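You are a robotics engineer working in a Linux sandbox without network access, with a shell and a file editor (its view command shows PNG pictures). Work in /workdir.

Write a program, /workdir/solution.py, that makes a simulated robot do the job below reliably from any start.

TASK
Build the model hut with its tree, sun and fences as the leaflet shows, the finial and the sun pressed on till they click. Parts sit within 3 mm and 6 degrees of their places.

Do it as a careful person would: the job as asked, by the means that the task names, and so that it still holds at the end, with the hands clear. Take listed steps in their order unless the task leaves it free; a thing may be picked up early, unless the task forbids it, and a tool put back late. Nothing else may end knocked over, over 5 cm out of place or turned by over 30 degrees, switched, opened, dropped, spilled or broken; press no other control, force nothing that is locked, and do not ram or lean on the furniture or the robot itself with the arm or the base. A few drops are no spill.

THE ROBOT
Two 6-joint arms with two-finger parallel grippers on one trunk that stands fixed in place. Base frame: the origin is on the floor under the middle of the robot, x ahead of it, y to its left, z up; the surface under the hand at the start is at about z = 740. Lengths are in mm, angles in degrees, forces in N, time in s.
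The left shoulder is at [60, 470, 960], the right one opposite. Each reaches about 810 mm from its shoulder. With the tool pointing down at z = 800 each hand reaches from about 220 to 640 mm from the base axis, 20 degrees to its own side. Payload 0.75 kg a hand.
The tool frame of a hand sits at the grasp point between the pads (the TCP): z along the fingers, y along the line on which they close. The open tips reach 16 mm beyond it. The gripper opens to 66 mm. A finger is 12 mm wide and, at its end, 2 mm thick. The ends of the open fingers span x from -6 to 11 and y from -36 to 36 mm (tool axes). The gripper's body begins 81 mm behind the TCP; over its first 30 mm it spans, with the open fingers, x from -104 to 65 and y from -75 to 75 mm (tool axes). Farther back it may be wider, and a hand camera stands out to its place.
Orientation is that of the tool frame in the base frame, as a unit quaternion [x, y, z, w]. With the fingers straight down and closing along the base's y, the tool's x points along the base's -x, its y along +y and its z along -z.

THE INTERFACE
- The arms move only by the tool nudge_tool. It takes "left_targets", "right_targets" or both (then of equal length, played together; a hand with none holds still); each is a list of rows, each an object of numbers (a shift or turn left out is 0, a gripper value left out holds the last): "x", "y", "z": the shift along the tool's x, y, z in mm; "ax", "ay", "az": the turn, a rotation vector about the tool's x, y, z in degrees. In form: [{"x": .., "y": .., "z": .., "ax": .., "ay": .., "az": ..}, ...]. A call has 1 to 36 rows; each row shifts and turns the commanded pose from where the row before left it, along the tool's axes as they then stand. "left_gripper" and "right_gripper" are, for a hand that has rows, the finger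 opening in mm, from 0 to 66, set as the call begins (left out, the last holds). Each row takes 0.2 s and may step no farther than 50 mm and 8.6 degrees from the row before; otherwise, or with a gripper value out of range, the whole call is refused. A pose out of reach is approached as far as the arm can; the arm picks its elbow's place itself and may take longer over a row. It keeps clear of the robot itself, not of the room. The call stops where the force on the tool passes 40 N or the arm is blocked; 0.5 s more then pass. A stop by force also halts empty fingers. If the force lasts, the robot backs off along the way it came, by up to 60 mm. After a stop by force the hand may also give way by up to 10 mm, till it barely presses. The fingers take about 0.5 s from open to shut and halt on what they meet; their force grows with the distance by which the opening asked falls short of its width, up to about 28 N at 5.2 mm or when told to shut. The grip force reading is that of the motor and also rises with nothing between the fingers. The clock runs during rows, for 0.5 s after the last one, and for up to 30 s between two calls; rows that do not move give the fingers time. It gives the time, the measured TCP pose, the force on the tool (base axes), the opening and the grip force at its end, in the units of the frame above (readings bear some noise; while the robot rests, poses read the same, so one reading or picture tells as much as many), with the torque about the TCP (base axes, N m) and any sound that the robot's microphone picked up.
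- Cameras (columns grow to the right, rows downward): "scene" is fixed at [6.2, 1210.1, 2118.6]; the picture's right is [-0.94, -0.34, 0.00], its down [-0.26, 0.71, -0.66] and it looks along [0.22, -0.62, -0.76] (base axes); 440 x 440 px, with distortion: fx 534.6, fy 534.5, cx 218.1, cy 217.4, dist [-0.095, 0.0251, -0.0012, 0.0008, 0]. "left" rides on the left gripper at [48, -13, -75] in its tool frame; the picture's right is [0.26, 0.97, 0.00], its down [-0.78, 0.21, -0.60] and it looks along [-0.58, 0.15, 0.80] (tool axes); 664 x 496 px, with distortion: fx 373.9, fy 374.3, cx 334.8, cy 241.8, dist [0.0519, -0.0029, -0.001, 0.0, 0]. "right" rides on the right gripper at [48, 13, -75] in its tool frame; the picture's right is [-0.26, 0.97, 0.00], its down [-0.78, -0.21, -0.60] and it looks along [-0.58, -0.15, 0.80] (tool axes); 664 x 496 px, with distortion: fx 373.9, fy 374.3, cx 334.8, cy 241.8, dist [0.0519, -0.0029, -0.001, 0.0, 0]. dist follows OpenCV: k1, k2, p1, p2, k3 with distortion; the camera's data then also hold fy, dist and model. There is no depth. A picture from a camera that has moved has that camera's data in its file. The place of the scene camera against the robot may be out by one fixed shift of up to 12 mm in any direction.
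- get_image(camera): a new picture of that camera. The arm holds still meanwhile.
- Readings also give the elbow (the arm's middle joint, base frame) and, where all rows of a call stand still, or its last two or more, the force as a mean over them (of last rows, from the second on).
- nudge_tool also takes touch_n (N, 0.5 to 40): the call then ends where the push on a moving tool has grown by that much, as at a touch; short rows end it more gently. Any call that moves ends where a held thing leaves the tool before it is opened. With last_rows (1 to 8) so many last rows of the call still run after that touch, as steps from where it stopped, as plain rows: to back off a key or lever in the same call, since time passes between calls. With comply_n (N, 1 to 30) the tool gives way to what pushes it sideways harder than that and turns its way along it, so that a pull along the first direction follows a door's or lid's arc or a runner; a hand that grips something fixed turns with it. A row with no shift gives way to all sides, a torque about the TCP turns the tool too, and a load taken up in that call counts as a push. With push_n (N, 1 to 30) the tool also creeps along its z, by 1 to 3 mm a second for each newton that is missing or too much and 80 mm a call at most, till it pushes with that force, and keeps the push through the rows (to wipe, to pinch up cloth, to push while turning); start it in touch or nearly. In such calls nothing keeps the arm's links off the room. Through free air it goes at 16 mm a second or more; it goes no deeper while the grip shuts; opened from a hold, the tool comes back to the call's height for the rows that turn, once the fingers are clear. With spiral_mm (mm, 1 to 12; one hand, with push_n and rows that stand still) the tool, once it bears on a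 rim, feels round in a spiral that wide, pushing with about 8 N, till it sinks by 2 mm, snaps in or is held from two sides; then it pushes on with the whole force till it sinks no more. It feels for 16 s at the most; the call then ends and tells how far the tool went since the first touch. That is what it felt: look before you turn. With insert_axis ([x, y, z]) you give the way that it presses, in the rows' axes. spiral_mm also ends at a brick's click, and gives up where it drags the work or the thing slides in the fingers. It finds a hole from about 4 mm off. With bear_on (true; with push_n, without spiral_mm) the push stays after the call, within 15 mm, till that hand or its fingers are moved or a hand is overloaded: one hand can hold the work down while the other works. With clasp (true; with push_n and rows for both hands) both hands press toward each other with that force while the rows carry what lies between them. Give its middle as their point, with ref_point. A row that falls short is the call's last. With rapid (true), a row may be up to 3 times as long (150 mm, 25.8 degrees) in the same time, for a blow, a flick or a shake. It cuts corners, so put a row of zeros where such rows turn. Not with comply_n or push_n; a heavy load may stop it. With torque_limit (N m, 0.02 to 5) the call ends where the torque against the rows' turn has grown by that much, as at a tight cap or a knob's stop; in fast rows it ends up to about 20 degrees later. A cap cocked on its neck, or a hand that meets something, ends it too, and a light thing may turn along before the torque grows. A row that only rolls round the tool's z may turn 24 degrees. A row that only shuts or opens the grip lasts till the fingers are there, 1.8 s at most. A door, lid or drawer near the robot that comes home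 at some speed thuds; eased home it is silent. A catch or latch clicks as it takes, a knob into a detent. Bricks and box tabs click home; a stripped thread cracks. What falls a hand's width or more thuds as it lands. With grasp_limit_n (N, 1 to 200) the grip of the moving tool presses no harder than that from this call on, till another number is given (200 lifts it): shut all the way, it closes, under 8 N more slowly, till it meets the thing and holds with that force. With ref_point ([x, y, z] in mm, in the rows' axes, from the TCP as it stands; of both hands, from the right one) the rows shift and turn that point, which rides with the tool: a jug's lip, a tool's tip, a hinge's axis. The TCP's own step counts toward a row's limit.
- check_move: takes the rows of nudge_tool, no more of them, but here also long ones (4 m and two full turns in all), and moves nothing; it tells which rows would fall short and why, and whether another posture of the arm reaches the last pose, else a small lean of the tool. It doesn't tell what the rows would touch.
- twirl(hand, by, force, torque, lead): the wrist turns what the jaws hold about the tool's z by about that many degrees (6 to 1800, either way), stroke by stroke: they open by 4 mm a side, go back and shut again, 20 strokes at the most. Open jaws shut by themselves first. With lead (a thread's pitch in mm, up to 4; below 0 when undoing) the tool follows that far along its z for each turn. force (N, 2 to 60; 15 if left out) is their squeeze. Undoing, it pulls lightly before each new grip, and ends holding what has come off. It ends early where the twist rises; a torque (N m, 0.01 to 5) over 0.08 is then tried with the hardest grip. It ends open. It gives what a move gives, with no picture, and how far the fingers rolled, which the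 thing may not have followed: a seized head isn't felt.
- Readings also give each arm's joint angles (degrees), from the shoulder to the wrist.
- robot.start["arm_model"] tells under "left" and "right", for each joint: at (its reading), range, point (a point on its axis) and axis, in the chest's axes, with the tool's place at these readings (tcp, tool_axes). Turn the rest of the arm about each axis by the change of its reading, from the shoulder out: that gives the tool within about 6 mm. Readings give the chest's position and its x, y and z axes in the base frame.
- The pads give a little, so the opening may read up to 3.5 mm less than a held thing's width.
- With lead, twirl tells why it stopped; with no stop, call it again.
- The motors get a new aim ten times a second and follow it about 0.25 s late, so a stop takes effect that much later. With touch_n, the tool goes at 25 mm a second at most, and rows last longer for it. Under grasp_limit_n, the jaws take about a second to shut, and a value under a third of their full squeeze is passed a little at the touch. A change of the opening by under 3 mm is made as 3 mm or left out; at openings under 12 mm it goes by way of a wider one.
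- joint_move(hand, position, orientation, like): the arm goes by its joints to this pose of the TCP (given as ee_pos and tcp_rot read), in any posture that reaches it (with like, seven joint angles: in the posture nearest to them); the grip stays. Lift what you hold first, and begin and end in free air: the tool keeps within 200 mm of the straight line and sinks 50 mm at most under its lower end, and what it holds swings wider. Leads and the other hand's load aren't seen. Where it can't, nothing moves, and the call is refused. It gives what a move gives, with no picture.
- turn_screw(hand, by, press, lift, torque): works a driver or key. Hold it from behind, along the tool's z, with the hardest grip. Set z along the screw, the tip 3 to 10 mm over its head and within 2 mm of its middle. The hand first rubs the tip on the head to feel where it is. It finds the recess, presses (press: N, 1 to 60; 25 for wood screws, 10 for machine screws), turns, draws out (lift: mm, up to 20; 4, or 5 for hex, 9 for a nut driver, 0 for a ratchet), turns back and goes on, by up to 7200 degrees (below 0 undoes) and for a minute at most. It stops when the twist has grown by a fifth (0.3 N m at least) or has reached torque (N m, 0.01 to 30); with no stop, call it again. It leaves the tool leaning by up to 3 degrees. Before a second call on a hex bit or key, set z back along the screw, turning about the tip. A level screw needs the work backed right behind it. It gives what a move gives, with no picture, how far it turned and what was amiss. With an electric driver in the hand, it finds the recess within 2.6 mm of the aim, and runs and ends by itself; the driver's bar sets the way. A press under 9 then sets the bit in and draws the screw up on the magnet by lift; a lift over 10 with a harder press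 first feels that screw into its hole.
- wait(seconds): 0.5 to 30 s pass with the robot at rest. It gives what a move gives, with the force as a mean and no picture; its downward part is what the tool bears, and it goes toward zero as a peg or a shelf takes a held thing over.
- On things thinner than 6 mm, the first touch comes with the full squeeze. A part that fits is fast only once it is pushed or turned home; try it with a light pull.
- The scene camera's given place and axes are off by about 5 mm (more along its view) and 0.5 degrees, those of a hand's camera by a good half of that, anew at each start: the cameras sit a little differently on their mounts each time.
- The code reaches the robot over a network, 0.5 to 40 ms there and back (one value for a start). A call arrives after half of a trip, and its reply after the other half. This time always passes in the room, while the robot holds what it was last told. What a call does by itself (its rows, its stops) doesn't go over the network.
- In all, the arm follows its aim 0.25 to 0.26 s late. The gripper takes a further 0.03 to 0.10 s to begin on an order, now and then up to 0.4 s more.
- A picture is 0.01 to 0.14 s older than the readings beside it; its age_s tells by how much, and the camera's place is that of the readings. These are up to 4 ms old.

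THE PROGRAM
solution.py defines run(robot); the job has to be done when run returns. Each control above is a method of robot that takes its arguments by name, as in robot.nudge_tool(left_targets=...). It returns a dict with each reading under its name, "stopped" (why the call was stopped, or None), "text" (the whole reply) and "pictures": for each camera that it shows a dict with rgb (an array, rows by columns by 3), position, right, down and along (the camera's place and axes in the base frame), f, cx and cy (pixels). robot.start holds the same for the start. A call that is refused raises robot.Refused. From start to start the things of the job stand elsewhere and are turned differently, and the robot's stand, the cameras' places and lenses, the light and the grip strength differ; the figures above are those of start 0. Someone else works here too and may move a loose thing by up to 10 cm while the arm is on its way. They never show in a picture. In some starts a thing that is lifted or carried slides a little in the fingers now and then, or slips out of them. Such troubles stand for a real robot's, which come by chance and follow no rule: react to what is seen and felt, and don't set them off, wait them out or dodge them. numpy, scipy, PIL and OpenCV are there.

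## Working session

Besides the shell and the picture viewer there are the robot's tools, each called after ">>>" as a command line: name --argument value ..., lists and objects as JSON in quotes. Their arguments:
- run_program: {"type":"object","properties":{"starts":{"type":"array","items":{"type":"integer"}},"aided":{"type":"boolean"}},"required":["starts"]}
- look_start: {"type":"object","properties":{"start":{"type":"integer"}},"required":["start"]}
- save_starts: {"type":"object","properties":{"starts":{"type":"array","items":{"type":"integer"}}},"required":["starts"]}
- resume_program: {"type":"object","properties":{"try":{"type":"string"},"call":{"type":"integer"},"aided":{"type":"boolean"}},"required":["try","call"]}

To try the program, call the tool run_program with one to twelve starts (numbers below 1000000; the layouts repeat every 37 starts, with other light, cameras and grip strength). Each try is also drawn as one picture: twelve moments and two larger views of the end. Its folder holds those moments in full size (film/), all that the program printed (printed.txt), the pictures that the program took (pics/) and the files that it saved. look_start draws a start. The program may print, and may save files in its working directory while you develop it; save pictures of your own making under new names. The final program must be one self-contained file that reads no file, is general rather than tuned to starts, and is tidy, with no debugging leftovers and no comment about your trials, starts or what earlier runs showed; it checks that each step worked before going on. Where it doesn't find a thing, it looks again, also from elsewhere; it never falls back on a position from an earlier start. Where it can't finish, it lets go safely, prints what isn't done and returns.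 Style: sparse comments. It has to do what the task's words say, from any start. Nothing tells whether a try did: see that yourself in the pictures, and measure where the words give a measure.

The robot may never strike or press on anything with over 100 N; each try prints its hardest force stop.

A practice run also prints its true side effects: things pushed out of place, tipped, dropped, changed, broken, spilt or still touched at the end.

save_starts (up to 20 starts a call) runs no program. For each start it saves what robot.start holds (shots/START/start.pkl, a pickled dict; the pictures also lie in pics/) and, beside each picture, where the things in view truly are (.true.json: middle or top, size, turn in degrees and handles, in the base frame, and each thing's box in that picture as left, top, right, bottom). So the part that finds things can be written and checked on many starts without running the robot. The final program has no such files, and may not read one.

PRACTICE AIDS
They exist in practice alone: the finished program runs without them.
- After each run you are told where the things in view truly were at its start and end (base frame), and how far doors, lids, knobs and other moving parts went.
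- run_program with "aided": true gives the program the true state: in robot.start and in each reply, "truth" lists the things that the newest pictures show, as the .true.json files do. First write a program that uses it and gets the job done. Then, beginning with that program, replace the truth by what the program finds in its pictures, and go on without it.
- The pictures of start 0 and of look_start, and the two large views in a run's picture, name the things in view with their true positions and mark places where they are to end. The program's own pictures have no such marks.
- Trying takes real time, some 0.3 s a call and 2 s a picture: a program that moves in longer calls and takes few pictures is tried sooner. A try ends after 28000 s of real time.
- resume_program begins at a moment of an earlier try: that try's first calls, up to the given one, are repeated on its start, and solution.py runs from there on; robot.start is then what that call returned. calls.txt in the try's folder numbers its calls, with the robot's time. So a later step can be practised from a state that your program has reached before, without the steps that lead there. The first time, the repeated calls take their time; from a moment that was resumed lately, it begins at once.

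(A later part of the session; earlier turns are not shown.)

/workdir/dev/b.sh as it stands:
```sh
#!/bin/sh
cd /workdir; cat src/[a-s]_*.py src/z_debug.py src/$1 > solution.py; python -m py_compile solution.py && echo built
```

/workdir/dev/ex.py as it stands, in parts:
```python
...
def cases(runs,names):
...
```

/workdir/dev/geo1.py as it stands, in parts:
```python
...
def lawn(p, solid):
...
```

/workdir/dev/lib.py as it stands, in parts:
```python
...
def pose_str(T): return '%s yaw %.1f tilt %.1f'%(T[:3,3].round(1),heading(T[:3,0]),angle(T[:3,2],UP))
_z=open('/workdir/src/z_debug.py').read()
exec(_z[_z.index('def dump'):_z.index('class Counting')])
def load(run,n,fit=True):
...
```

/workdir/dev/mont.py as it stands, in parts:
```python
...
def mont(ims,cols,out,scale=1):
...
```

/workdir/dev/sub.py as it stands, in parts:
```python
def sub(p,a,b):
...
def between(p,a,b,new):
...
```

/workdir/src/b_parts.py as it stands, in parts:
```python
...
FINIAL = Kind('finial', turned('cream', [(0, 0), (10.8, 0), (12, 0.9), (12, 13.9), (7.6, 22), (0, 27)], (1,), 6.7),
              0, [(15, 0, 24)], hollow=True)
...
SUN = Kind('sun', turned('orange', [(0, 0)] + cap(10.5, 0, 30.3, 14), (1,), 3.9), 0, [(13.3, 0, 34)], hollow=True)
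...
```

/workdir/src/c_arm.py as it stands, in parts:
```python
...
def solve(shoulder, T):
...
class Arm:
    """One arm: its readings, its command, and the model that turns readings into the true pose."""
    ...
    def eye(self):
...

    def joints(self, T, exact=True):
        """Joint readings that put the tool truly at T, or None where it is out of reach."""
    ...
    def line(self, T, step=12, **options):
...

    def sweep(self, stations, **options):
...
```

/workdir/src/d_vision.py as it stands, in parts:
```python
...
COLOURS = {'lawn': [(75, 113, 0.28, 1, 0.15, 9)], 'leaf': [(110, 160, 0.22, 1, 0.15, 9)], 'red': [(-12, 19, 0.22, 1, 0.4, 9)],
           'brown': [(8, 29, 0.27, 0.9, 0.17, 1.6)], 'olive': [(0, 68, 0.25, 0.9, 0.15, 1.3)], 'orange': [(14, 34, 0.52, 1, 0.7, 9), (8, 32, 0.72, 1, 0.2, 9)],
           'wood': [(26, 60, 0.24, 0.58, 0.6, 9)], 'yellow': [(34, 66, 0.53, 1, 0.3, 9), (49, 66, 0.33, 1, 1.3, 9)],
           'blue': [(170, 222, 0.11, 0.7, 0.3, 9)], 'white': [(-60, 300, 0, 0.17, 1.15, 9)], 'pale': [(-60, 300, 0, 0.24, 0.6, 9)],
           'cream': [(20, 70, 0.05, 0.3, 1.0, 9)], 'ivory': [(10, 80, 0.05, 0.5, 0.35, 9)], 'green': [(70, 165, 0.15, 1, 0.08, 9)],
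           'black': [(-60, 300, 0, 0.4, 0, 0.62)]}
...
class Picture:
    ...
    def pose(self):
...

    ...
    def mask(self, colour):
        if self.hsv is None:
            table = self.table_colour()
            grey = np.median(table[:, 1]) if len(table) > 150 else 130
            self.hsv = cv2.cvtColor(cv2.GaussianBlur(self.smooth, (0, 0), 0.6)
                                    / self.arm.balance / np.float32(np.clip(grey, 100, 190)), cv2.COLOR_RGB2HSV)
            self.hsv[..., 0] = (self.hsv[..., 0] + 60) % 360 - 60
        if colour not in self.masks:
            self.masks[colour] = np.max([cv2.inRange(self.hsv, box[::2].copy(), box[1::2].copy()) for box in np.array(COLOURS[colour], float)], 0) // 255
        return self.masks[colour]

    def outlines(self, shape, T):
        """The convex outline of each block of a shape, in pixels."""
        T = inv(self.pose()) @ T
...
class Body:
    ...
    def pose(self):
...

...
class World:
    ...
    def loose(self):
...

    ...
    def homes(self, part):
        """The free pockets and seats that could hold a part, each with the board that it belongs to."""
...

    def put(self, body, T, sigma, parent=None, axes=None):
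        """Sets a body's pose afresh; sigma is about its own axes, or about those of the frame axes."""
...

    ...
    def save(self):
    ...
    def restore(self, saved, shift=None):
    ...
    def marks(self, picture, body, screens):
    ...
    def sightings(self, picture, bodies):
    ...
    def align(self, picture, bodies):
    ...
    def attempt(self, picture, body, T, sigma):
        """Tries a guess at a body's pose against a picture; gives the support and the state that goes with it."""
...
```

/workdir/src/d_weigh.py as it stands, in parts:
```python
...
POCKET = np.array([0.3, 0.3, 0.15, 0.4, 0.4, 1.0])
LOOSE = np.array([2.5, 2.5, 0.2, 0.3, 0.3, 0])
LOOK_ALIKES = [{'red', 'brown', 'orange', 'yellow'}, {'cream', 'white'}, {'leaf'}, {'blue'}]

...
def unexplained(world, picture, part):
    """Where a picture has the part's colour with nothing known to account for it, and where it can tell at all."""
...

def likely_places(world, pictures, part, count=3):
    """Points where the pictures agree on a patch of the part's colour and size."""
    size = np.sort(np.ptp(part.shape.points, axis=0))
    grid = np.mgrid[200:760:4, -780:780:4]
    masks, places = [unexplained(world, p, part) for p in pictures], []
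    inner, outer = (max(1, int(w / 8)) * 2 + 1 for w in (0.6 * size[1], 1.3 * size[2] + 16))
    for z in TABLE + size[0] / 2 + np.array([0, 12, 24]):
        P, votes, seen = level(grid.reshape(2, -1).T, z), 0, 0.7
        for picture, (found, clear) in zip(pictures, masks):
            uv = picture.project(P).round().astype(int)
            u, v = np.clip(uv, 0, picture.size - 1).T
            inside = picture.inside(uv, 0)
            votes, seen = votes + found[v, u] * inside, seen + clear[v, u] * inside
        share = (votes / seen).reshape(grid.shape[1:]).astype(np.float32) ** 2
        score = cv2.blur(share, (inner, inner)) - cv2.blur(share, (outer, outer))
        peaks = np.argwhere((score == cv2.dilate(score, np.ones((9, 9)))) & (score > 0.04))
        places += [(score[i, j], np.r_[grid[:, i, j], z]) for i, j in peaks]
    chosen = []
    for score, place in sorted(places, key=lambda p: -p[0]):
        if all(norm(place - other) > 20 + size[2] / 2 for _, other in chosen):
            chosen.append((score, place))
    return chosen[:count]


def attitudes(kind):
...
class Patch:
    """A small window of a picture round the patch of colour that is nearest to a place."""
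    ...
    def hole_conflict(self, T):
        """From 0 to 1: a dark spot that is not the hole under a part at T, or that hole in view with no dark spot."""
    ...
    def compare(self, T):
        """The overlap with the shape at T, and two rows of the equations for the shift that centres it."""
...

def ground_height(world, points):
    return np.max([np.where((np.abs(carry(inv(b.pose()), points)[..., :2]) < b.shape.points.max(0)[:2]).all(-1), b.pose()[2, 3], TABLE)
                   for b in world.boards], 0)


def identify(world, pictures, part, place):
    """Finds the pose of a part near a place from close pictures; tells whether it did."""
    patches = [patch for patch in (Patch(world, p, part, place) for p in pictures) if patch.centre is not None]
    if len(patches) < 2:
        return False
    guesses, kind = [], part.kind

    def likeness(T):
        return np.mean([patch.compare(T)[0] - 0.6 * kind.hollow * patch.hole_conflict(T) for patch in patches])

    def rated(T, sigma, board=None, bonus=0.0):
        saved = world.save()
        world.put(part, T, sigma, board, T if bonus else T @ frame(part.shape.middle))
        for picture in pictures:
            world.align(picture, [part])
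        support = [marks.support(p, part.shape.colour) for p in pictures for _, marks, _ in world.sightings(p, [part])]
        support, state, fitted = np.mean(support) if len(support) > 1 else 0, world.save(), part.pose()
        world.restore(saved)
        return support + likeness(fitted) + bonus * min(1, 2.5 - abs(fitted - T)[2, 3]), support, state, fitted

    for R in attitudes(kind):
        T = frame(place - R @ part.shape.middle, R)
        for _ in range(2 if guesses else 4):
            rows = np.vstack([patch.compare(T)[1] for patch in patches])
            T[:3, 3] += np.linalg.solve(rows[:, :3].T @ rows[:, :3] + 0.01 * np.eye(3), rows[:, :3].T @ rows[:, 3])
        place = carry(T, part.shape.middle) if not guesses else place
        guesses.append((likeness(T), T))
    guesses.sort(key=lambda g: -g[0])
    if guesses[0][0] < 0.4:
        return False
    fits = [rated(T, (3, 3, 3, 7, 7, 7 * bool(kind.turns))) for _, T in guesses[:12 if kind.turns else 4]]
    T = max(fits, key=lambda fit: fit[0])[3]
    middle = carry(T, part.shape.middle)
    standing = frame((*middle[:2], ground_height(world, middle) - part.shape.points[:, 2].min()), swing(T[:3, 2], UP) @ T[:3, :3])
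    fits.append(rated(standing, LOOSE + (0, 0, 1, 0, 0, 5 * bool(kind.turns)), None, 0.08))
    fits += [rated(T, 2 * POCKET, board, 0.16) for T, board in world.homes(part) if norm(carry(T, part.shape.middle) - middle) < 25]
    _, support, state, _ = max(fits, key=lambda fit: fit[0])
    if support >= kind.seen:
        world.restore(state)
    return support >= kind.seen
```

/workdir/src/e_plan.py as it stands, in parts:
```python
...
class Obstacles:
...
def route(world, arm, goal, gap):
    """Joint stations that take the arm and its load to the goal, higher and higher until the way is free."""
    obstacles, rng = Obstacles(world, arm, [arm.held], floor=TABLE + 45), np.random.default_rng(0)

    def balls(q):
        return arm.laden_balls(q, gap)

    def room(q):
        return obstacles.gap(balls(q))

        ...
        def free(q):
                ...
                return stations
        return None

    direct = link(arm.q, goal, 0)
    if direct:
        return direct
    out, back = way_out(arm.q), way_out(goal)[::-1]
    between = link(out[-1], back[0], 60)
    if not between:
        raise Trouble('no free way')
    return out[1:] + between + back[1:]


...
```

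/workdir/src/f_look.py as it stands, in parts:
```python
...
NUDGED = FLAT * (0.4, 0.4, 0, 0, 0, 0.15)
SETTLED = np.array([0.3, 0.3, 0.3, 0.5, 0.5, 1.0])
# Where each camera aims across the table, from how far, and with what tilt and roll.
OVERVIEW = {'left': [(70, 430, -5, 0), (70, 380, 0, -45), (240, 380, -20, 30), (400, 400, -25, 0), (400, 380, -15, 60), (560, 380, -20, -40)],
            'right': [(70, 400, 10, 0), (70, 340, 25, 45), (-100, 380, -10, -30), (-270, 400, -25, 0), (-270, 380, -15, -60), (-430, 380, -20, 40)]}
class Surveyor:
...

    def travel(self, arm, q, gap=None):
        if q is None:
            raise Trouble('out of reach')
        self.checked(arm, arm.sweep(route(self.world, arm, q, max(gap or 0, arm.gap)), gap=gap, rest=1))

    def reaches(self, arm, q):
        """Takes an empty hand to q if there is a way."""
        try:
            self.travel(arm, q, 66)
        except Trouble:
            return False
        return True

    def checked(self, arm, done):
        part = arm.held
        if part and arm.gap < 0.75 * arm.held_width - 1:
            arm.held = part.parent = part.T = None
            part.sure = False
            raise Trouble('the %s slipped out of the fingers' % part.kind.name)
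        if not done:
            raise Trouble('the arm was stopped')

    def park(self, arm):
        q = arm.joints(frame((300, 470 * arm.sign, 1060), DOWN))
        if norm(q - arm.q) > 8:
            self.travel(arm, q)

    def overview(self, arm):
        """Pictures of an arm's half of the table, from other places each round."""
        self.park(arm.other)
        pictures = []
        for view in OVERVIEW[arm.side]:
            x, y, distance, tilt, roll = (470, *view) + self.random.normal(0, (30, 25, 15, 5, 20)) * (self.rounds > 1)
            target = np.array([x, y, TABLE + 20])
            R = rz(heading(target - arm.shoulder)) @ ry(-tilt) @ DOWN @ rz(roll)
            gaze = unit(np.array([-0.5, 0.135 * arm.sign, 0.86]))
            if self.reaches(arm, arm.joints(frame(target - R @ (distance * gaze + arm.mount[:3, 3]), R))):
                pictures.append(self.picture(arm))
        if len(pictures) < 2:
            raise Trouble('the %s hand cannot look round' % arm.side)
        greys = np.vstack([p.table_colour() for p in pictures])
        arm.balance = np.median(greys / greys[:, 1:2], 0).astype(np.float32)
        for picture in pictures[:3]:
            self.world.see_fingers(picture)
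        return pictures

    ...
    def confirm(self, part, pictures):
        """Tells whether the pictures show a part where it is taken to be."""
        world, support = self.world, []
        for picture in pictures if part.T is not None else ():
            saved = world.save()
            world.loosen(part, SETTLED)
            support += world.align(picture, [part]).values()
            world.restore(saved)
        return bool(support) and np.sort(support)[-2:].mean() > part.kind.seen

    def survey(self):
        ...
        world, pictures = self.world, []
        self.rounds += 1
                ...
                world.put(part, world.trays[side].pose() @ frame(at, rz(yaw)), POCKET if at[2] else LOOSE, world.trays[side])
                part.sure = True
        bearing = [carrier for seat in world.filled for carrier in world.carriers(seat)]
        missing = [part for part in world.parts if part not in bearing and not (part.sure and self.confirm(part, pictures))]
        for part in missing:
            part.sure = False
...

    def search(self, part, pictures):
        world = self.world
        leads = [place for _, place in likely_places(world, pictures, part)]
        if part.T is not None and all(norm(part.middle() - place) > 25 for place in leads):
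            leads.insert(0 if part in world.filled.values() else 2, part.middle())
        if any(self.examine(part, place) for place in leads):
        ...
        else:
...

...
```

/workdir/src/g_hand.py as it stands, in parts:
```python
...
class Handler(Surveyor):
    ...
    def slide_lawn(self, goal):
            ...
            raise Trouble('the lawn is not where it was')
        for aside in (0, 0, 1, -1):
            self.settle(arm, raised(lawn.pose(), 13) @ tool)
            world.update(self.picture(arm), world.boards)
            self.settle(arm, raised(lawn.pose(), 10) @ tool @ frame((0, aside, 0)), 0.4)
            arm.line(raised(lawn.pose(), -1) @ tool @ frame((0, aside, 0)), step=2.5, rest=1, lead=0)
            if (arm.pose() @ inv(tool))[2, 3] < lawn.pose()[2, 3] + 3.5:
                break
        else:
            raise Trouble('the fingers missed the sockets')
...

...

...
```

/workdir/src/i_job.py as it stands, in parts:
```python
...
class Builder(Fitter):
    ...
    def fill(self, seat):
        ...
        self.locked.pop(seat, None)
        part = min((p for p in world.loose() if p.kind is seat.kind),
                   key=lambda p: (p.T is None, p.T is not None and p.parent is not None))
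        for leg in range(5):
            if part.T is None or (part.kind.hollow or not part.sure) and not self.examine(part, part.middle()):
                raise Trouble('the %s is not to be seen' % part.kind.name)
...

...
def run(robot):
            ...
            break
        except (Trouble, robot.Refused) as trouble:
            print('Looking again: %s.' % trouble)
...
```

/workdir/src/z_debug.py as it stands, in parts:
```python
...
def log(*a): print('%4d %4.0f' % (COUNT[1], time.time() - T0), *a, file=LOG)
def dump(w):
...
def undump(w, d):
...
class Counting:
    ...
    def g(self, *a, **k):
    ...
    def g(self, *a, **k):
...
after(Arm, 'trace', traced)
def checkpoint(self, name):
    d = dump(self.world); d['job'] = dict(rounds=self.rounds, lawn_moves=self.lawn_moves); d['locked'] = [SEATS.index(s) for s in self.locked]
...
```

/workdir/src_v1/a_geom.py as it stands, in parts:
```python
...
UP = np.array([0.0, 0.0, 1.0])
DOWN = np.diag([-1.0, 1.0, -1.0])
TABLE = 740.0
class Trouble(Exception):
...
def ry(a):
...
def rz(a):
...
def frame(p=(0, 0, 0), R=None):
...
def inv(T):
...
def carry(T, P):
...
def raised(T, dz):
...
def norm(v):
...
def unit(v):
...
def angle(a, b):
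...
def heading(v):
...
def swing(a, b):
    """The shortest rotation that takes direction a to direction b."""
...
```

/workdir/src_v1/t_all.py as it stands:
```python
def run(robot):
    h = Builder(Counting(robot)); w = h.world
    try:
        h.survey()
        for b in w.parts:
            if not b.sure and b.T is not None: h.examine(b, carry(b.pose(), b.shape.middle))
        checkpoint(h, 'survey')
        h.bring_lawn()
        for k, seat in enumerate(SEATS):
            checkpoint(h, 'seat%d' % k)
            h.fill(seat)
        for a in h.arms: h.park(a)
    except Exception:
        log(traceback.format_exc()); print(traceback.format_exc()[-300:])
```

```bash
cd /workdir/dev; python - <<'E'
from sub import *
sub('d_vision.py',"'cream': [(20, 70, 0.05, 0.3, 1.0, 9)], 'ivory'","'cream': [(15, 75, 0.07, 0.33, 0.8, 9), (-60, 300, 0, 0.1, 1.3, 9)],\n           'ivory'")
sub('d_vision.py',"""for box in np.array(COLOURS[colour], float)], 0) // 255
""","""for box in np.array(COLOURS[colour], float)], 0) // 255
            if colour == 'cream':  # It differs from the trays only by being paler than what is round it.
                around = cv2.medianBlur(np.uint8(255 * self.hsv[..., 1].clip(0, 1)), 101) / 255
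                self.masks[colour] &= (self.hsv[..., 1] < around - 0.04) | (around < 0.18)
""")
between('d_weigh.py',"def identify(",None,'''def identify(world, pictures, part, place):
    """Finds the pose of a part near a place from close pictures; tells whether it did."""
    patches = [patch for patch in (Patch(world, p, part, place) for p in pictures) if patch.centre is not None]
    guesses, fits, kind = [], [], part.kind

    def likeness(T):
        buried = carry(T, part.shape.points)[:, 2].min() < TABLE - 8
        return np.mean([patch.compare(T)[0] - 0.6 * kind.hollow * patch.hole_conflict(T) for patch in patches] or [0]) - buried

    def rated(T, sigma, board=None, bonus=0.0):
        saved = world.save()
        world.put(part, T, sigma, board, T if bonus else T @ frame(part.shape.middle))
        for picture in pictures:
            world.align(picture, [part])
        support = [marks.support(p, part.shape.colour) for p in pictures for _, marks, _ in world.sightings(p, [part])]
        support, state, fitted = np.mean(support) if len(support) > 1 else 0, world.save(), part.pose()
        world.restore(saved)
        return support + likeness(fitted) + bonus * min(1, 2.5 - abs(fitted - T)[2, 3]), support, state, fitted

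    if part.T is not None and norm(part.middle() - place) < 15:
        fits.append(rated(part.pose(), 2 * SETTLED, part.parent))
    for R in attitudes(kind) if len(patches) > 1 else ():
        T = frame(place - R @ part.shape.middle, R)
        for _ in range(2 if guesses else 4):
            rows = np.vstack([patch.compare(T)[1] for patch in patches])
            T[:3, 3] += np.linalg.solve(rows[:, :3].T @ rows[:, :3] + 0.01 * np.eye(3), rows[:, :3].T @ rows[:, 3])
        place = carry(T, part.shape.middle) if not guesses else place
        guesses.append((likeness(T), T))
    guesses.sort(key=lambda g: -g[0])
    fits += [rated(T, (3, 3, 3, 7, 7, 7 * bool(kind.turns))) for score, T in guesses[:12 if kind.turns else 4] if score > 0.35]
    if not fits:
        return False
    T = max(fits, key=lambda fit: fit[0])[3]
    middle = carry(T, part.shape.middle)
    standing = frame((*middle[:2], ground_height(world, middle) - part.shape.points[:, 2].min()), swing(T[:3, 2], UP) @ T[:3, :3])
    fits.append(rated(standing, LOOSE + (0, 0, 1, 0, 0, 5 * bool(kind.turns)), None, 0.08))
    fits += [rated(T, 2 * POCKET, board, 0.16) for T, board in world.homes(part)
             if norm(carry(T, part.shape.middle) - middle) < max(25, part.shape.radius)]
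    _, support, state, _ = max(fits, key=lambda fit: fit[0])
    if support >= kind.seen:
        world.restore(state)
    return support >= kind.seen
''')
sub('d_weigh.py',"LOOK_ALIKES =","SETTLED = np.array([0.3, 0.3, 0.3, 0.5, 0.5, 1.0])\nLOOK_ALIKES =")
sub('f_look.py',"SETTLED = np.array([0.3, 0.3, 0.3, 0.5, 0.5, 1.0])\n","")
between('f_look.py',"    def park(self","        if len(pictures) < 2:",'''    def park(self, arm):
        """Takes an arm to its own side; the other one goes first where it is in the way."""
        for mover in (arm, arm.other, arm):
            q = mover.joints(frame((300, 470 * mover.sign, 1060), DOWN))
            if (norm(q - mover.q) < 8 or self.reaches(mover, q, None)) and mover is arm:
                return
        raise Trouble('the %s arm cannot get out of the way' % arm.side)

    def overview(self, arm):
        """Pictures of an arm's half of the table, from other places each round."""
        self.park(arm.other)
        pictures = []
        for view in OVERVIEW[arm.side]:
            for scatter in (self.rounds > 1, 0.5, 0):
                x, y, distance, tilt, roll = (470, *view) + scatter * self.random.normal(0, (30, 25, 15, 5, 20))
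                target = np.array([x, y, TABLE + 20])
                R = rz(heading(target - arm.shoulder)) @ ry(-tilt) @ DOWN @ rz(roll)
                gaze = unit(np.array([-0.5, 0.135 * arm.sign, 0.86]))
                if self.reaches(arm, arm.joints(frame(target - R @ (distance * gaze + arm.mount[:3, 3]), R))):
                    pictures.append(self.picture(arm))
                    break
''')
between('f_look.py',"    def travel(self","    def checked(",'''    def travel(self, arm, q, gap=None):
        if not self.reaches(arm, q, gap):
            raise Trouble('no free way for the %s arm' % arm.side)

    def reaches(self, arm, q, gap=66):
        """Takes an arm to q if there is a way."""
        stations = q is not None and route(self.world, arm, q, max(gap or 0, arm.gap))
        if stations:
            self.checked(arm, arm.sweep(stations, gap=gap, rest=1))
        return bool(stations)

''')
sub('e_plan.py',"""    if not between:
        raise Trouble('no free way')
    return out[1:] + between + back[1:]""","""    return between and out[1:] + between + back[1:]""")
sub('e_plan.py','higher and higher until the way is free."""','higher and higher until the way is free; None if it never is."""')
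sub('f_look.py',"""        \"\"\"Tells whether the pictures show a part where it is taken to be.\"\"\"
        world, support = self.world, []
        for picture in pictures if part.T is not None else ():""","""        \"\"\"Tells whether the pictures agree with a part being where it is taken to be.\"\"\"
        world, support = self.world, []
        for picture in pictures:""")
sub('f_look.py',"return bool(support) and np.sort(support)[-2:].mean() > part.kind.seen","return not support or np.sort(support)[-2:].mean() > part.kind.seen")
sub('f_look.py',"""        if part.T is not None and all(norm(part.middle() - place) > 25 for place in leads):
            leads.insert(0 if part in world.filled.values() else 2, part.middle())""","""        if part.T is not None and all(norm(part.middle() - place) > 25 for place in leads[:2]):
            leads.insert(0 if part in world.filled.values() else 1, part.middle())""")
sub('f_look.py',"""            part.sure = True
        else:
            part.parent = part.T = None
""","""            part.sure = True
""")
sub('i_job.py',"""        part = min((p for p in world.loose() if p.kind is seat.kind),
                   key=lambda p: (p.T is None, p.T is not None and p.parent is not None))""","""        part = min((p for p in world.loose() if p.kind is seat.kind), key=lambda p: (not p.sure, p.parent is not None))""")
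sub('i_job.py',"(part.kind.hollow or not part.sure)","(part.kind is SUN or not part.sure)")
sub('i_job.py',"except (Trouble, robot.Refused) as trouble:","except Exception as trouble:")
sub('g_hand.py',"""            arm.line(raised(lawn.pose(), -1) @ tool @ frame((0, aside, 0)), step=2.5, rest=1, lead=0)
            if (arm.pose() @ inv(tool))[2, 3] < lawn.pose()[2, 3] + 3.5:
                break
""","""            if sinks(-1, aside) or sinks(-5, aside):
                break
""")
sub('g_hand.py',"""        for aside in (0, 0, 1, -1):
""","""
        def sinks(depth, aside):
            arm.line(raised(lawn.pose(), depth) @ tool @ frame((0, aside, 0)), step=2.5, rest=1, lead=0)
            return (arm.pose() @ inv(tool))[2, 3] < lawn.pose()[2, 3] + 3.5

        for aside in (0, 0, 1, -1):
""")
s=open('/workdir/src/z_debug.py').read()
s=s.replace("def checkpoint(self","""SERVO = open('servo.pkl', 'ab', buffering=0)
_follow = Arm.follow
def follow(arm, path, lead=None, **k):
    q0, side0, m = arm.q, arm.band_side.copy(), arm.band_middle.copy()
    r = _follow(arm, path, lead, **k)
    pickle.dump(dict(call=COUNT[1], arm=arm.side, q0=q0, side0=side0, side=arm.band_side.copy(), m=m, path=np.array(path), lead=lead, q=arm.q, aim=solve(arm.shoulder, arm.command), done=r, rest=k.get('rest', 0), held=arm.held and arm.held.kind.name, F=arm.reply[arm.side + '_force']), SERVO)
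    return r
Arm.follow = follow
def checkpoint(self""",1)
open('/workdir/src/z_debug.py','w').write(s)
E
cd ..; dev/b.sh t_all.py; python dev/ex.py "finial,trunk" 022_start13 2>&1 | head -12
```

```text
built
0 022_start13 [116, 117, 118] finial True [ 442.2 -367.   771.4] tilt 0 [0. 0. 0.]
1 022_start13 [127, 128, 129] trunk True [ 437.5 -415.3  801.5] tilt 0 [0. 0. 0.]
2 022_start13 [136, 137, 138] finial False   [0. 0. 0.]
3 022_start13 [139, 140, 141] finial False   [0. 0. 1.]
4 022_start13 [142, 143] finial True [ 443.1 -367.3  771.4] tilt 0 [0. 0.]
5 022_start13 [144, 145, 146] finial False   [0. 0. 0.]
6 022_start13 [158, 159, 160] trunk True [ 424.2 -423.4  801.4] tilt 0 [0. 0. 0.]
7 022_start13 [164, 165, 166] finial False   [0. 0. 0.]
8 022_start13 [167, 168, 169] finial False   [0. 0. 1.]
9 022_start13 [170, 171, 172] finial False   [0. 0. 0.]
10 022_start13 [182, 183, 184] finial False   [0. 0. 0.]
11 022_start13 [185, 186, 187] finial False   [0. 0. 0.]
```

```bash
cd /workdir; cat > dev/q.py <<'E'
from ex import *
ims=[]
for run,ns,name,place in [c for r in ('022_start2','022_start13','022_start14') for c in cases([r],['finial'])[:1]]:
  for off in ((0,0,0),(6,-5,4)):
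    w,pics,part=pictures(run,ns,name); true=part.middle(); part.T=part.parent=None
    r=identify(w,pics,part,place+off); print(run,r,r and (part.middle()-true).round(1),r and angle(part.pose()[:3,2],UP))
  S=[int(re.search(r'pic (\d+)',l).group(1)) for l in open(f'runs/{run}/log.txt') if 'SURVEY' in l]
  for s in S[:4]:
    ns=[n for n in range(s,s+12) if not any(f'pic {n}\n' in l or f'pic {n+1}\n' in l or f'pic {n+2}\n' in l for l in open(f'runs/{run}/log.txt') if 'EXAMINE' in l)]
    if s==1: ns=list(range(1,12))
    w,pics,part=pictures(run,ns,name)
    if s==1: w2=load(run,21,False)[0]; undump(w,dump(w2)); w.cov=w.cov.astype(float); part.sure=False
    print(run,s,len(ns),[(round(float(sc),2),(pl-true).round()) for sc,pl in likely_places(w,pics,part)])
E
python dev/q.py; grep -l 'TAKE finial' runs/*/log.txt
```

```text
022_start2 True [-0.9 -0.8 -0.1] 0.08238851463080701
022_start2 True [-1.  -0.7 -0.1] 0.0683995087665878
022_start2 1 11 [(0.51, array([  1.,  64., -20.])), (0.47, array([149., -72., -20.])), (0.44, array([  1.,  -0., -20.]))]
022_start2 71 9 [(0.51, array([153., 616.,  -8.])), (0.39, array([ 309., 1064.,  -20.])), (0.35, array([-199.,  396.,    4.]))]
022_start2 91 12 [(0.49, array([-47., -64.,  -8.])), (0.48, array([1., 4., 4.])), (0.44, array([165., 136., -20.]))]
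022_start2 133 11 [(0.53, array([153., 616.,  -8.])), (0.52, array([117.,   8., -20.])), (0.47, array([145., 140.,  -8.]))]
022_start13 True [-1.8  0.1 -0.1] 0.0033366479038719884
022_start13 True [-1.   0.2 -0.1] 0.0037549339633466097
022_start13 1 11 [(0.54, array([ 6., 67., -8.])), (0.53, array([150., -85., -20.])), (0.49, array([-118.,  187.,  -20.]))]
022_start13 23 12 [(0.55, array([ 2., -5.,  4.])), (0.5, array([146., -77.,  -8.])), (0.47, array([-30.,  11.,  -8.]))]
022_start13 119 8 [(0.49, array([158.,  71.,  -8.])), (0.45, array([150., 131.,   4.])), (0.39, array([146., 603.,  -8.]))]
022_start13 147 11 [(0.57, array([134., -97., -20.])), (0.55, array([-6., -5., -8.])), (0.53, array([-94., 119.,  -8.]))]
022_start14 True [-1.5 -0.2 -0.2] 0.02155117288626842
022_start14 True [-0.4  0.  -0.2] 0.021771057991139906
022_start14 1 11 [(0.49, array([157., 595.,  -8.])), (0.47, array([-27., -13.,   4.])), (0.41, array([-3., 71., -8.]))]
022_start14 100 9 [(0.56, array([153., 591.,  -8.])), (0.46, array([ 1., -5.,  4.])), (0.41, array([33., 75., -8.]))]
022_start14 118 8 [(0.49, array([121.,  83.,  -8.])), (0.43, array([-107.,   63.,   -8.])), (0.42, array([-203.,  415.,    4.]))]
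022_start14 141 8 [(0.38, array([161., 603., -20.])), (0.37, array([-267.,  815.,    4.])), (0.32, array([ 245., -277.,    4.]))]
runs/013_start0/log.txt
runs/015_start0/log.txt
runs/016_start0/log.txt
```

```bash
cd /workdir; cat > dev/q.py <<'E'
from ex import *
ims=[]
for run,ns in (('022_start2',(4,10,11)),('022_start13',(5,10,11)),('022_start14',(4,10,11))):
    w,pics,part=pictures(run,ns,'finial'); undump(w,dump(load(run,21,False)[0])); part.sure=False
    for p in pics:
        f,c=unexplained(w,p,part); im=p.rgb[:,:,::-1].copy(); im[f>0]=(255,0,255); ims.append(im)
mont(ims,3,'v/a.png',.7)
E
python dev/q.py
```

```text
(no output)
```

View /workdir/v/a.png

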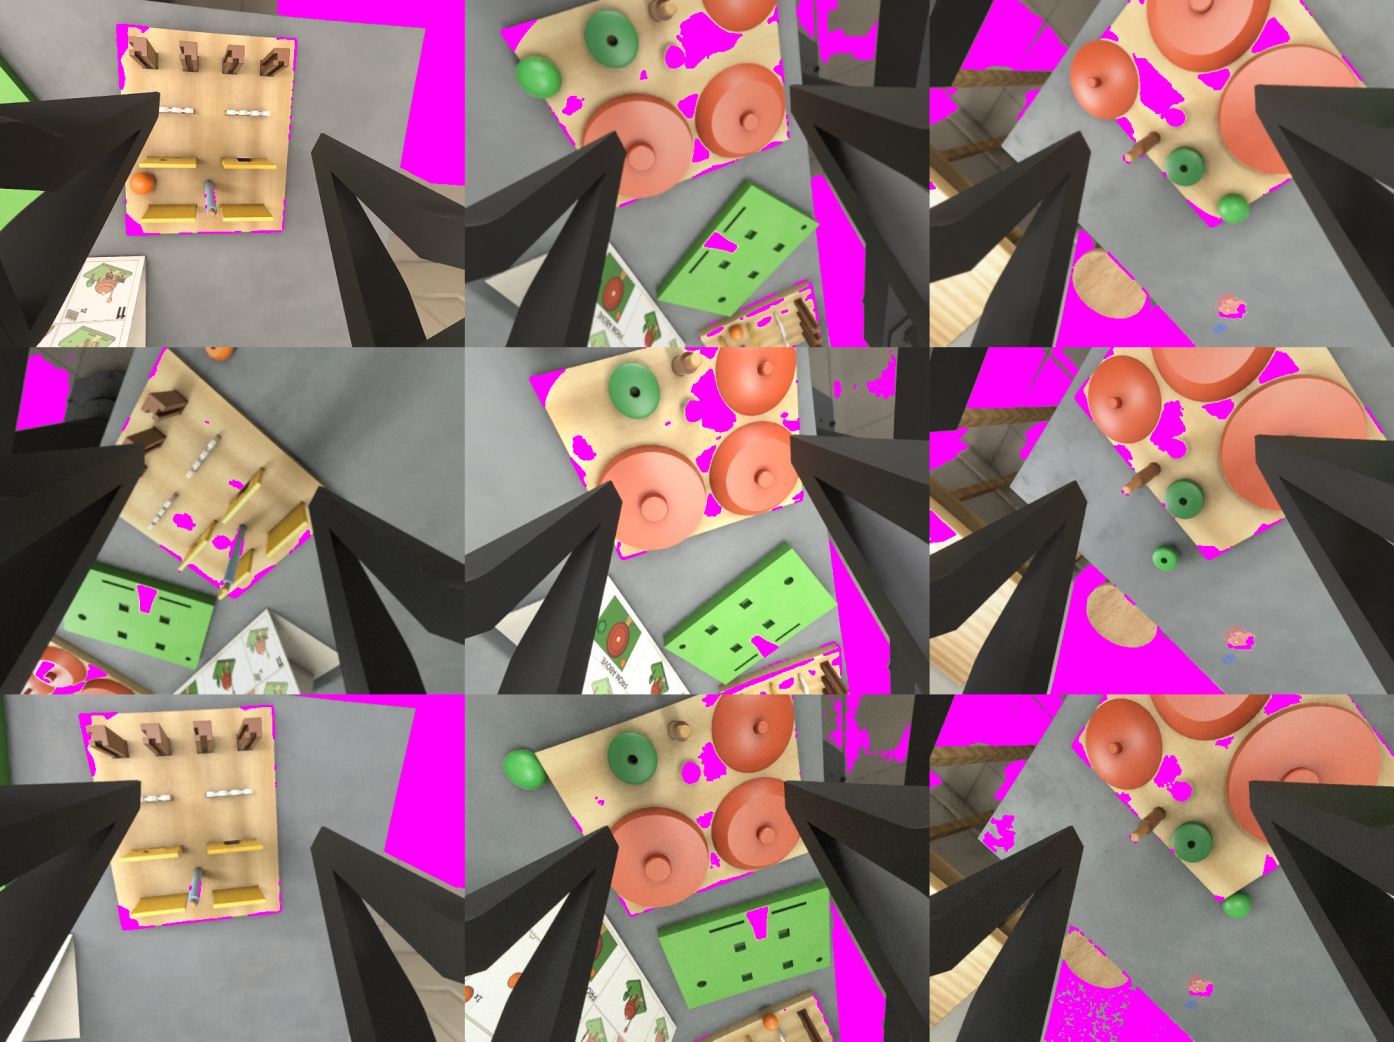

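```bash
cd /workdir/dev; python - <<'E'
from sub import *
sub('d_vision.py',"""                around = cv2.medianBlur(np.uint8(255 * self.hsv[..., 1].clip(0, 1)), 101) / 255
                self.masks[colour] &= (self.hsv[..., 1] < around - 0.04) | (around < 0.18)
""","""                saturation = self.hsv[..., 1]
                around = cv2.medianBlur(np.uint8(255 * np.where(self.hsv[..., 0] < 22, 0, saturation).clip(0, 1)), 101) / 255
                self.masks[colour] &= saturation < np.maximum(around - 0.04, 0.22)
""")
sub('d_weigh.py',"def likely_places(world, pictures, part, count=3):","def likely_places(world, pictures, part):")
sub('d_weigh.py',"""    return chosen[:count]
""","""
    def standing_there(place):
        T = standing(world, part, place)
        return np.sort([world.attempt(picture, part, T, LOOSE)[0] for picture in pictures])[-3:].mean()

    return [place for _, place in sorted(chosen[:12], key=lambda c: -c[0] - (part.kind is FINIAL and standing_there(c[1])))[:3]]
""")
s=open('/workdir/src/d_weigh.py').read()
g=s[s.index('def ground_height'):s.index('def identify')]
s=s.replace(g,'').replace('def likely_places',g+'''def standing(world, part, place, R=None):
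    return frame((*place[:2], ground_height(world, place) - part.shape.points[:, 2].min()), R)


def likely_places''')
s=s.replace("""    standing = frame((*middle[:2], ground_height(world, middle) - part.shape.points[:, 2].min()), swing(T[:3, 2], UP) @ T[:3, :3])
    fits.append(rated(standing, LOOSE""","""    fits.append(rated(standing(world, part, middle, swing(T[:3, 2], UP) @ T[:3, :3]), LOOSE""")
open('/workdir/src/d_weigh.py','w').write(s)
sub('f_look.py',"leads = [place for _, place in likely_places(world, pictures, part)]","leads = likely_places(world, pictures, part)")
E
cd ..; cat > dev/q.py <<'E'
from ex import *
ims=[]
for run,ns,name,place in [c for r in ('022_start2','022_start13','022_start14') for c in cases([r],['finial'])[:1]]:
  for off in ((0,0,0),(6,-5,4)):
    w,pics,part=pictures(run,ns,name); true=part.middle(); part.T=part.parent=None
    r=identify(w,pics,part,place+off); print(run,r,r and (part.middle()-true).round(1),r and angle(part.pose()[:3,2],UP))
  S=[int(re.search(r'pic (\d+)',l).group(1)) for l in open(f'runs/{run}/log.txt') if 'SURVEY' in l]
  for s in S[:4]:
    ns=[n for n in range(s,s+12) if not any(f'pic {n}\n' in l or f'pic {n+1}\n' in l or f'pic {n+2}\n' in l for l in open(f'runs/{run}/log.txt') if 'EXAMINE' in l)]
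    if s==1: ns=list(range(1,12))
    w,pics,part=pictures(run,ns,name)
    if s==1: w2=load(run,21,False)[0]; undump(w,dump(w2)); w.cov=w.cov.astype(float); part.sure=False
    t=time.time(); print(run,s,len(ns),[(pl-true).round() for pl in likely_places(w,pics,part)],round(time.time()-t))
E
python dev/q.py
```

```text
022_start2 True [-0.6 -0.6 -0.1] 0.06920598759676391
022_start2 True [-1.1 -0.6 -0.1] 0.09425487735252351
022_start2 1 11 [array([ 5., -0.,  4.]), array([ 309., -144.,  -20.]), array([ 29., 324., -20.])] 3
022_start2 71 9 [array([-199.,  396.,    4.]), array([-183.,  656.,   -8.]), array([ 1., -4., -8.])] 3
022_start2 91 12 [array([1., 4., 4.]), array([-195.,  420.,  -20.]), array([-203.,  372.,   -8.])] 3
022_start2 133 11 [array([ -3.,  -4., -20.]), array([ 45., 124., -20.]), array([117.,   8., -20.])] 3
022_start13 True [-2.   0.1 -0.1] 0.01165187400398725
022_start13 True [-4.6  0.6 -0.1] 0.018727285986882655
022_start13 1 11 [array([ 6., -1.,  4.]), array([-26.,   3.,  -8.]), array([-186.,  415.,    4.])] 2
022_start13 23 12 [array([ 2., -5.,  4.]), array([146., -77.,  -8.]), array([-242.,  315.,    4.])] 3
022_start13 119 8 [array([-170.,  631.,  -20.]), array([-182.,  383.,    4.]), array([-166.,  807.,  -20.])] 2
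022_start13 147 11 [array([-6., -5., -8.]), array([-242.,  303.,   -8.]), array([42., 51., -8.])] 3
022_start14 True [-1.2 -0.2 -0.2] 0.013528705121414146
022_start14 True [-2.1 -0.1 -0.2] 0.018329533008626844
022_start14 1 11 [array([-3.,  3.,  4.]), array([ 289., -193.,   -8.]), array([-199.,  483.,    4.])] 3
022_start14 100 9 [array([ 1., -5.,  4.]), array([129.,  87., -20.]), array([-215.,  363.,   -8.])] 3
022_start14 118 8 [array([121.,  83.,  -8.]), array([-219.,  543.,  -20.]), array([-7., -1.,  4.])] 3
022_start14 141 8 [array([  57., 1003.,  -20.]), array([-227.,  371.,  -20.]), array([ 261., 1127.,  -20.])] 2
```

```bash
cd /workdir; dev/b.sh t_all.py
```

```text
built
```

>>> run_program --starts '[3,4,6,13]'

```text
start 3: the program ran to its end; ended at 1680 s after 897 calls; force stops 1, the hardest at 40 N; side effects: none; picture: runs/023_start3/film.png
truly, at the start (base frame, mm): model lawn middle [461.0, 76.0, 753.0], turned -1.0 degrees; grooved corner post middle [342.0, 470.0, 789.0], turned -91.0 degrees; grooved corner post middle [341.0, 414.0, 789.0], turned -91.0 degrees; grooved corner post middle [340.0, 358.0, 789.0], turned -91.0 degrees; grooved corner post middle [339.0, 302.0, 789.0], turned -91.0 degrees; door wall middle [480.0, 438.0, 783.0], turned -91.0 degrees; window wall middle [477.0, 328.0, 783.0], turned -91.0 degrees; plain wall middle [555.0, 436.0, 783.0], turned -91.0 degrees; plain wall middle [552.0, 326.0, 783.0], turned -91.0 degrees; picket fence middle [408.0, 440.0, 770.0], turned -91.0 degrees; picket fence middle [405.0, 330.0, 770.0], turned -91.0 degrees; large roof tier middle [545.0, -192.0, 772.0], turned -87.0 degrees; medium roof tier middle [391.0, -192.0, 776.0], turned -87.0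 degrees; small roof tier middle [377.0, -383.0, 773.0], turned 122.0 degrees; tree trunk middle [470.0, -342.0, 801.0], turned -87.0 degrees; large tree crown middle [527.0, -327.0, 769.0], turned -87.0 degrees
truly, at the end (base frame, mm): model lawn middle [410.0, 48.0, 753.0], turned 1.0 degrees; grooved corner post middle [430.0, 24.0, 795.0], turned 91.0 degrees; grooved corner post middle [346.0, 23.0, 795.0], turned 1.0 degrees; grooved corner post middle [429.0, 109.0, 795.0], turned -179.0 degrees; grooved corner post middle [345.0, 107.0, 795.0], turned -89.0 degrees; door wall middle [387.0, 24.0, 801.0], turned 1.0 degrees; window wall middle [430.0, 67.0, 801.0], turned 91.0 degrees; plain wall middle [345.0, 65.0, 801.0], turned -89.0 degrees; plain wall middle [387.0, 108.0, 801.0], turned -179.0 degrees; picket fence middle [333.0, -33.0, 778.0], turned 1.0 degrees; picket fence middle [445.0, -32.0, 778.0], turned 1.0 degrees; large roof tier middle [389.0, 67.0, 851.0], turned -61.0 degrees; medium roof tier middle [389.0, 67.0, 876.0], turned -121.0 degrees; small roof tier middle [390.0, 66.0, 898.0], turned -89.0 degrees; tree trunk middle [517.0, 90.0, 809.0], turned -104.0 degrees; large tree crown middle [517.0, 90.0, 839.0], turned -74.0 degrees
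Looking again: the arm was stopped.
Looking again: the arm was stopped.
Looking again: integer modulo by zero.
The model is built.

start 4: the program ran to its end; ended at 1565 s after 893 calls; force stops 0; side effects: none; picture: runs/023_start4/film.png
truly, at the start (base frame, mm): model lawn middle [514.0, 46.0, 753.0], turned -89.0 degrees; grooved corner post middle [385.0, 435.0, 789.0], turned -85.0 degrees; grooved corner post middle [390.0, 379.0, 789.0], turned -85.0 degrees; grooved corner post middle [395.0, 323.0, 789.0], turned -85.0 degrees; grooved corner post middle [400.0, 268.0, 789.0], turned -85.0 degrees; door wall middle [525.0, 418.0, 783.0], turned -85.0 degrees; window wall middle [535.0, 309.0, 783.0], turned -85.0 degrees; plain wall middle [600.0, 425.0, 783.0], turned -85.0 degrees; plain wall middle [610.0, 315.0, 783.0], turned -85.0 degrees; picket fence middle [454.0, 412.0, 770.0], turned -85.0 degrees; picket fence middle [464.0, 302.0, 770.0], turned -85.0 degrees; large roof tier middle [584.0, -249.0, 772.0], turned -90.0 degrees; medium roof tier middle [430.0, -241.0, 776.0], turned -90.0 degrees; small roof tier middle [412.0, -369.0, 775.0], turned -90.0 degrees; tree trunk middle [502.0, -395.0, 801.0], turned -90.0 degrees; large tree crown middle [560.0, -383.0, 769.0], turned -90.0 degrees
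truly, at the end (base frame, mm): model lawn middle [406.0, 24.0, 753.0], turned -88.0 degrees; grooved corner post middle [380.0, 87.0, 795.0], turned -88.0 degrees; grooved corner post middle [464.0, 90.0, 795.0], turned -178.0 degrees; picket fence middle [323.0, 99.0, 778.0], turned -88.0 degrees; picket fence middle [327.0, -12.0, 778.0], turned 92.0 degrees; large roof tier middle [422.0, 47.0, 850.0], turned -58.0 degrees; medium roof tier middle [423.0, 47.0, 875.0], turned -104.0 degrees; small roof tier middle [423.0, 46.0, 897.0], turned -164.0 degrees; large tree crown middle [450.0, -82.0, 839.0], turned -58.0 degrees; small tree crown middle [450.0, -82.0, 863.0], turned 110.0 degrees; sun pole middle [473.0, 155.0, 829.0], turned -120.0 degrees; roof finial middle [423.0, 46.0, 912.0], turned 62.0 degrees; wooden sun middle [473.0, 155.0, 909.0], turned -111.0 degrees; hut wall board middle [497.0, 361.0, 749.0], turned -85.0 degrees; hut roof board middle [510.0, -295.0, 749.0], turned -90.0 degrees
Looking again: the fingers missed the sockets.
Looking again: the arm was stopped.
The model is built.

start 6: the program ran to its end; ended at 1659 s after 857 calls; force stops 0; side effects: none; picture: runs/023_start6/film.png
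truly, at the start (base frame, mm): model lawn middle [431.0, 132.0, 753.0], turned 96.0 degrees; grooved corner post middle [341.0, 535.0, 789.0], turned -92.0 degrees; grooved corner post middle [339.0, 479.0, 789.0], turned -92.0 degrees; grooved corner post middle [336.0, 423.0, 789.0], turned -92.0 degrees; grooved corner post middle [334.0, 367.0, 789.0], turned -92.0 degrees; door wall middle [478.0, 500.0, 783.0], turned -92.0 degrees; window wall middle [473.0, 390.0, 783.0], turned -92.0 degrees; plain wall middle [553.0, 496.0, 783.0], turned -92.0 degrees; plain wall middle [548.0, 387.0, 783.0], turned -92.0 degrees; picket fence middle [406.0, 503.0, 770.0], turned -92.0 degrees; picket fence middle [401.0, 393.0, 770.0], turned -92.0 degrees; large roof tier middle [534.0, -149.0, 772.0], turned -90.0 degrees; medium roof tier middle [380.0, -141.0, 776.0], turned -90.0 degrees; small roof tier middle [344.0, -309.0, 775.0], turned 88.0 degrees; tree trunk middle [452.0, -295.0, 801.0], turned -90.0 degrees; large tree crown middle [529.0, -313.0, 769.0], turned 52.0 degrees
truly, at the end (base frame, mm): model lawn middle [361.0, 144.0, 753.0], turned 88.0 degrees; grooved corner post middle [383.0, 79.0, 795.0], turned 89.0 degrees; grooved corner post middle [302.0, 166.0, 795.0], turned -92.0 degrees; grooved corner post middle [299.0, 82.0, 795.0], turned -2.0 degrees; plain wall middle [341.0, 81.0, 801.0], turned -2.0 degrees; plain wall middle [301.0, 123.0, 801.0], turned 88.0 degrees; picket fence middle [439.0, 64.0, 778.0], turned -92.0 degrees; picket fence middle [442.0, 175.0, 778.0], turned -92.0 degrees; large roof tier middle [343.0, 123.0, 850.0], turned -77.0 degrees; medium roof tier middle [343.0, 123.0, 875.0], turned 163.0 degrees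; small roof tier middle [343.0, 122.0, 897.0], turned 12.0 degrees; tree trunk middle [325.0, 253.0, 809.0], turned 178.0 degrees; large tree crown middle [325.0, 253.0, 839.0], turned -26.0 degrees; small tree crown middle [325.0, 253.0, 863.0], turned 65.0 degrees; sun pole middle [285.0, 18.0, 829.0], turned -154.0 degrees; roof finial middle [343.0, 122.0, 912.0], turned 44.0 degrees
Looking again: the arm was stopped.
The model is built.

start 13: the program ran to its end; ended at 1521 s after 863 calls; force stops 0; side effects: hut pole on the floor; picture: runs/023_start13/film.png
truly, at the start (base frame, mm): model lawn middle [460.0, 46.0, 753.0], turned -160.0 degrees; grooved corner post middle [349.0, 455.0, 789.0], turned -95.0 degrees; grooved corner post middle [344.0, 400.0, 789.0], turned -95.0 degrees; grooved corner post middle [340.0, 344.0, 789.0], turned -95.0 degrees; grooved corner post middle [335.0, 288.0, 789.0], turned -95.0 degrees; door wall middle [484.0, 415.0, 783.0], turned -95.0 degrees; window wall middle [475.0, 305.0, 783.0], turned -95.0 degrees; plain wall middle [559.0, 409.0, 783.0], turned -95.0 degrees; plain wall middle [550.0, 299.0, 783.0], turned -95.0 degrees; picket fence middle [412.0, 421.0, 770.0], turned -95.0 degrees; picket fence middle [403.0, 311.0, 770.0], turned -95.0 degrees; large roof tier middle [532.0, -278.0, 772.0], turned -95.0 degrees; medium roof tier middle [380.0, -255.0, 776.0], turned -95.0 degrees; small roof tier middle [350.0, -381.0, 775.0], turned -95.0 degrees; tree trunk middle [437.0, -415.0, 801.0], turned -95.0 degrees; large tree crown middle [496.0, -409.0, 769.0], turned -95.0 degrees
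truly, at the end (base frame, mm): model lawn middle [415.0, 79.0, 753.0], turned -172.0 degrees; grooved corner post middle [392.0, 101.0, 795.0], turned -82.0 degrees; grooved corner post middle [475.0, 112.0, 795.0], turned -173.0 degrees; grooved corner post middle [403.0, 17.0, 795.0], turned 8.0 degrees; grooved corner post middle [486.0, 28.0, 795.0], turned 98.0 degrees; door wall middle [433.0, 106.0, 801.0], turned 8.0 degrees; window wall middle [397.0, 59.0, 801.0], turned 98.0 degrees; plain wall middle [481.0, 70.0, 801.0], turned -82.0 degrees; plain wall middle [445.0, 22.0, 801.0], turned -172.0 degrees; picket fence middle [408.0, 421.0, 770.0], turned -95.0 degrees; picket fence middle [399.0, 312.0, 770.0], turned -95.0 degrees; large roof tier middle [438.0, 65.0, 850.0], turned -113.0 degrees; medium roof tier middle [438.0, 65.0, 875.0], turned -173.0 degrees; small roof tier middle [438.0, 65.0, 897.0], turned -172.0 degrees; tree trunk middle [437.0, -415.0, 801.0], turned -95.0 degrees; large tree crown middle [496.0, -409.0, 769.0], turned -95.0 degrees
Looking again: the arm was stopped.
Looking again: out of reach.
Looking again: the grip missed the pole.
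Looking again: the pole is not to be seen.
Looking again: the pole is not to be seen.
Looking again: the pole is not to be seen.
Not done: the finial was not seen to click; a pole is not in place; a trunk is not in place; a large crown is not in place; a small crown is not in place; a sun is not in place; a fence is not in place; a fence is not in place.
```

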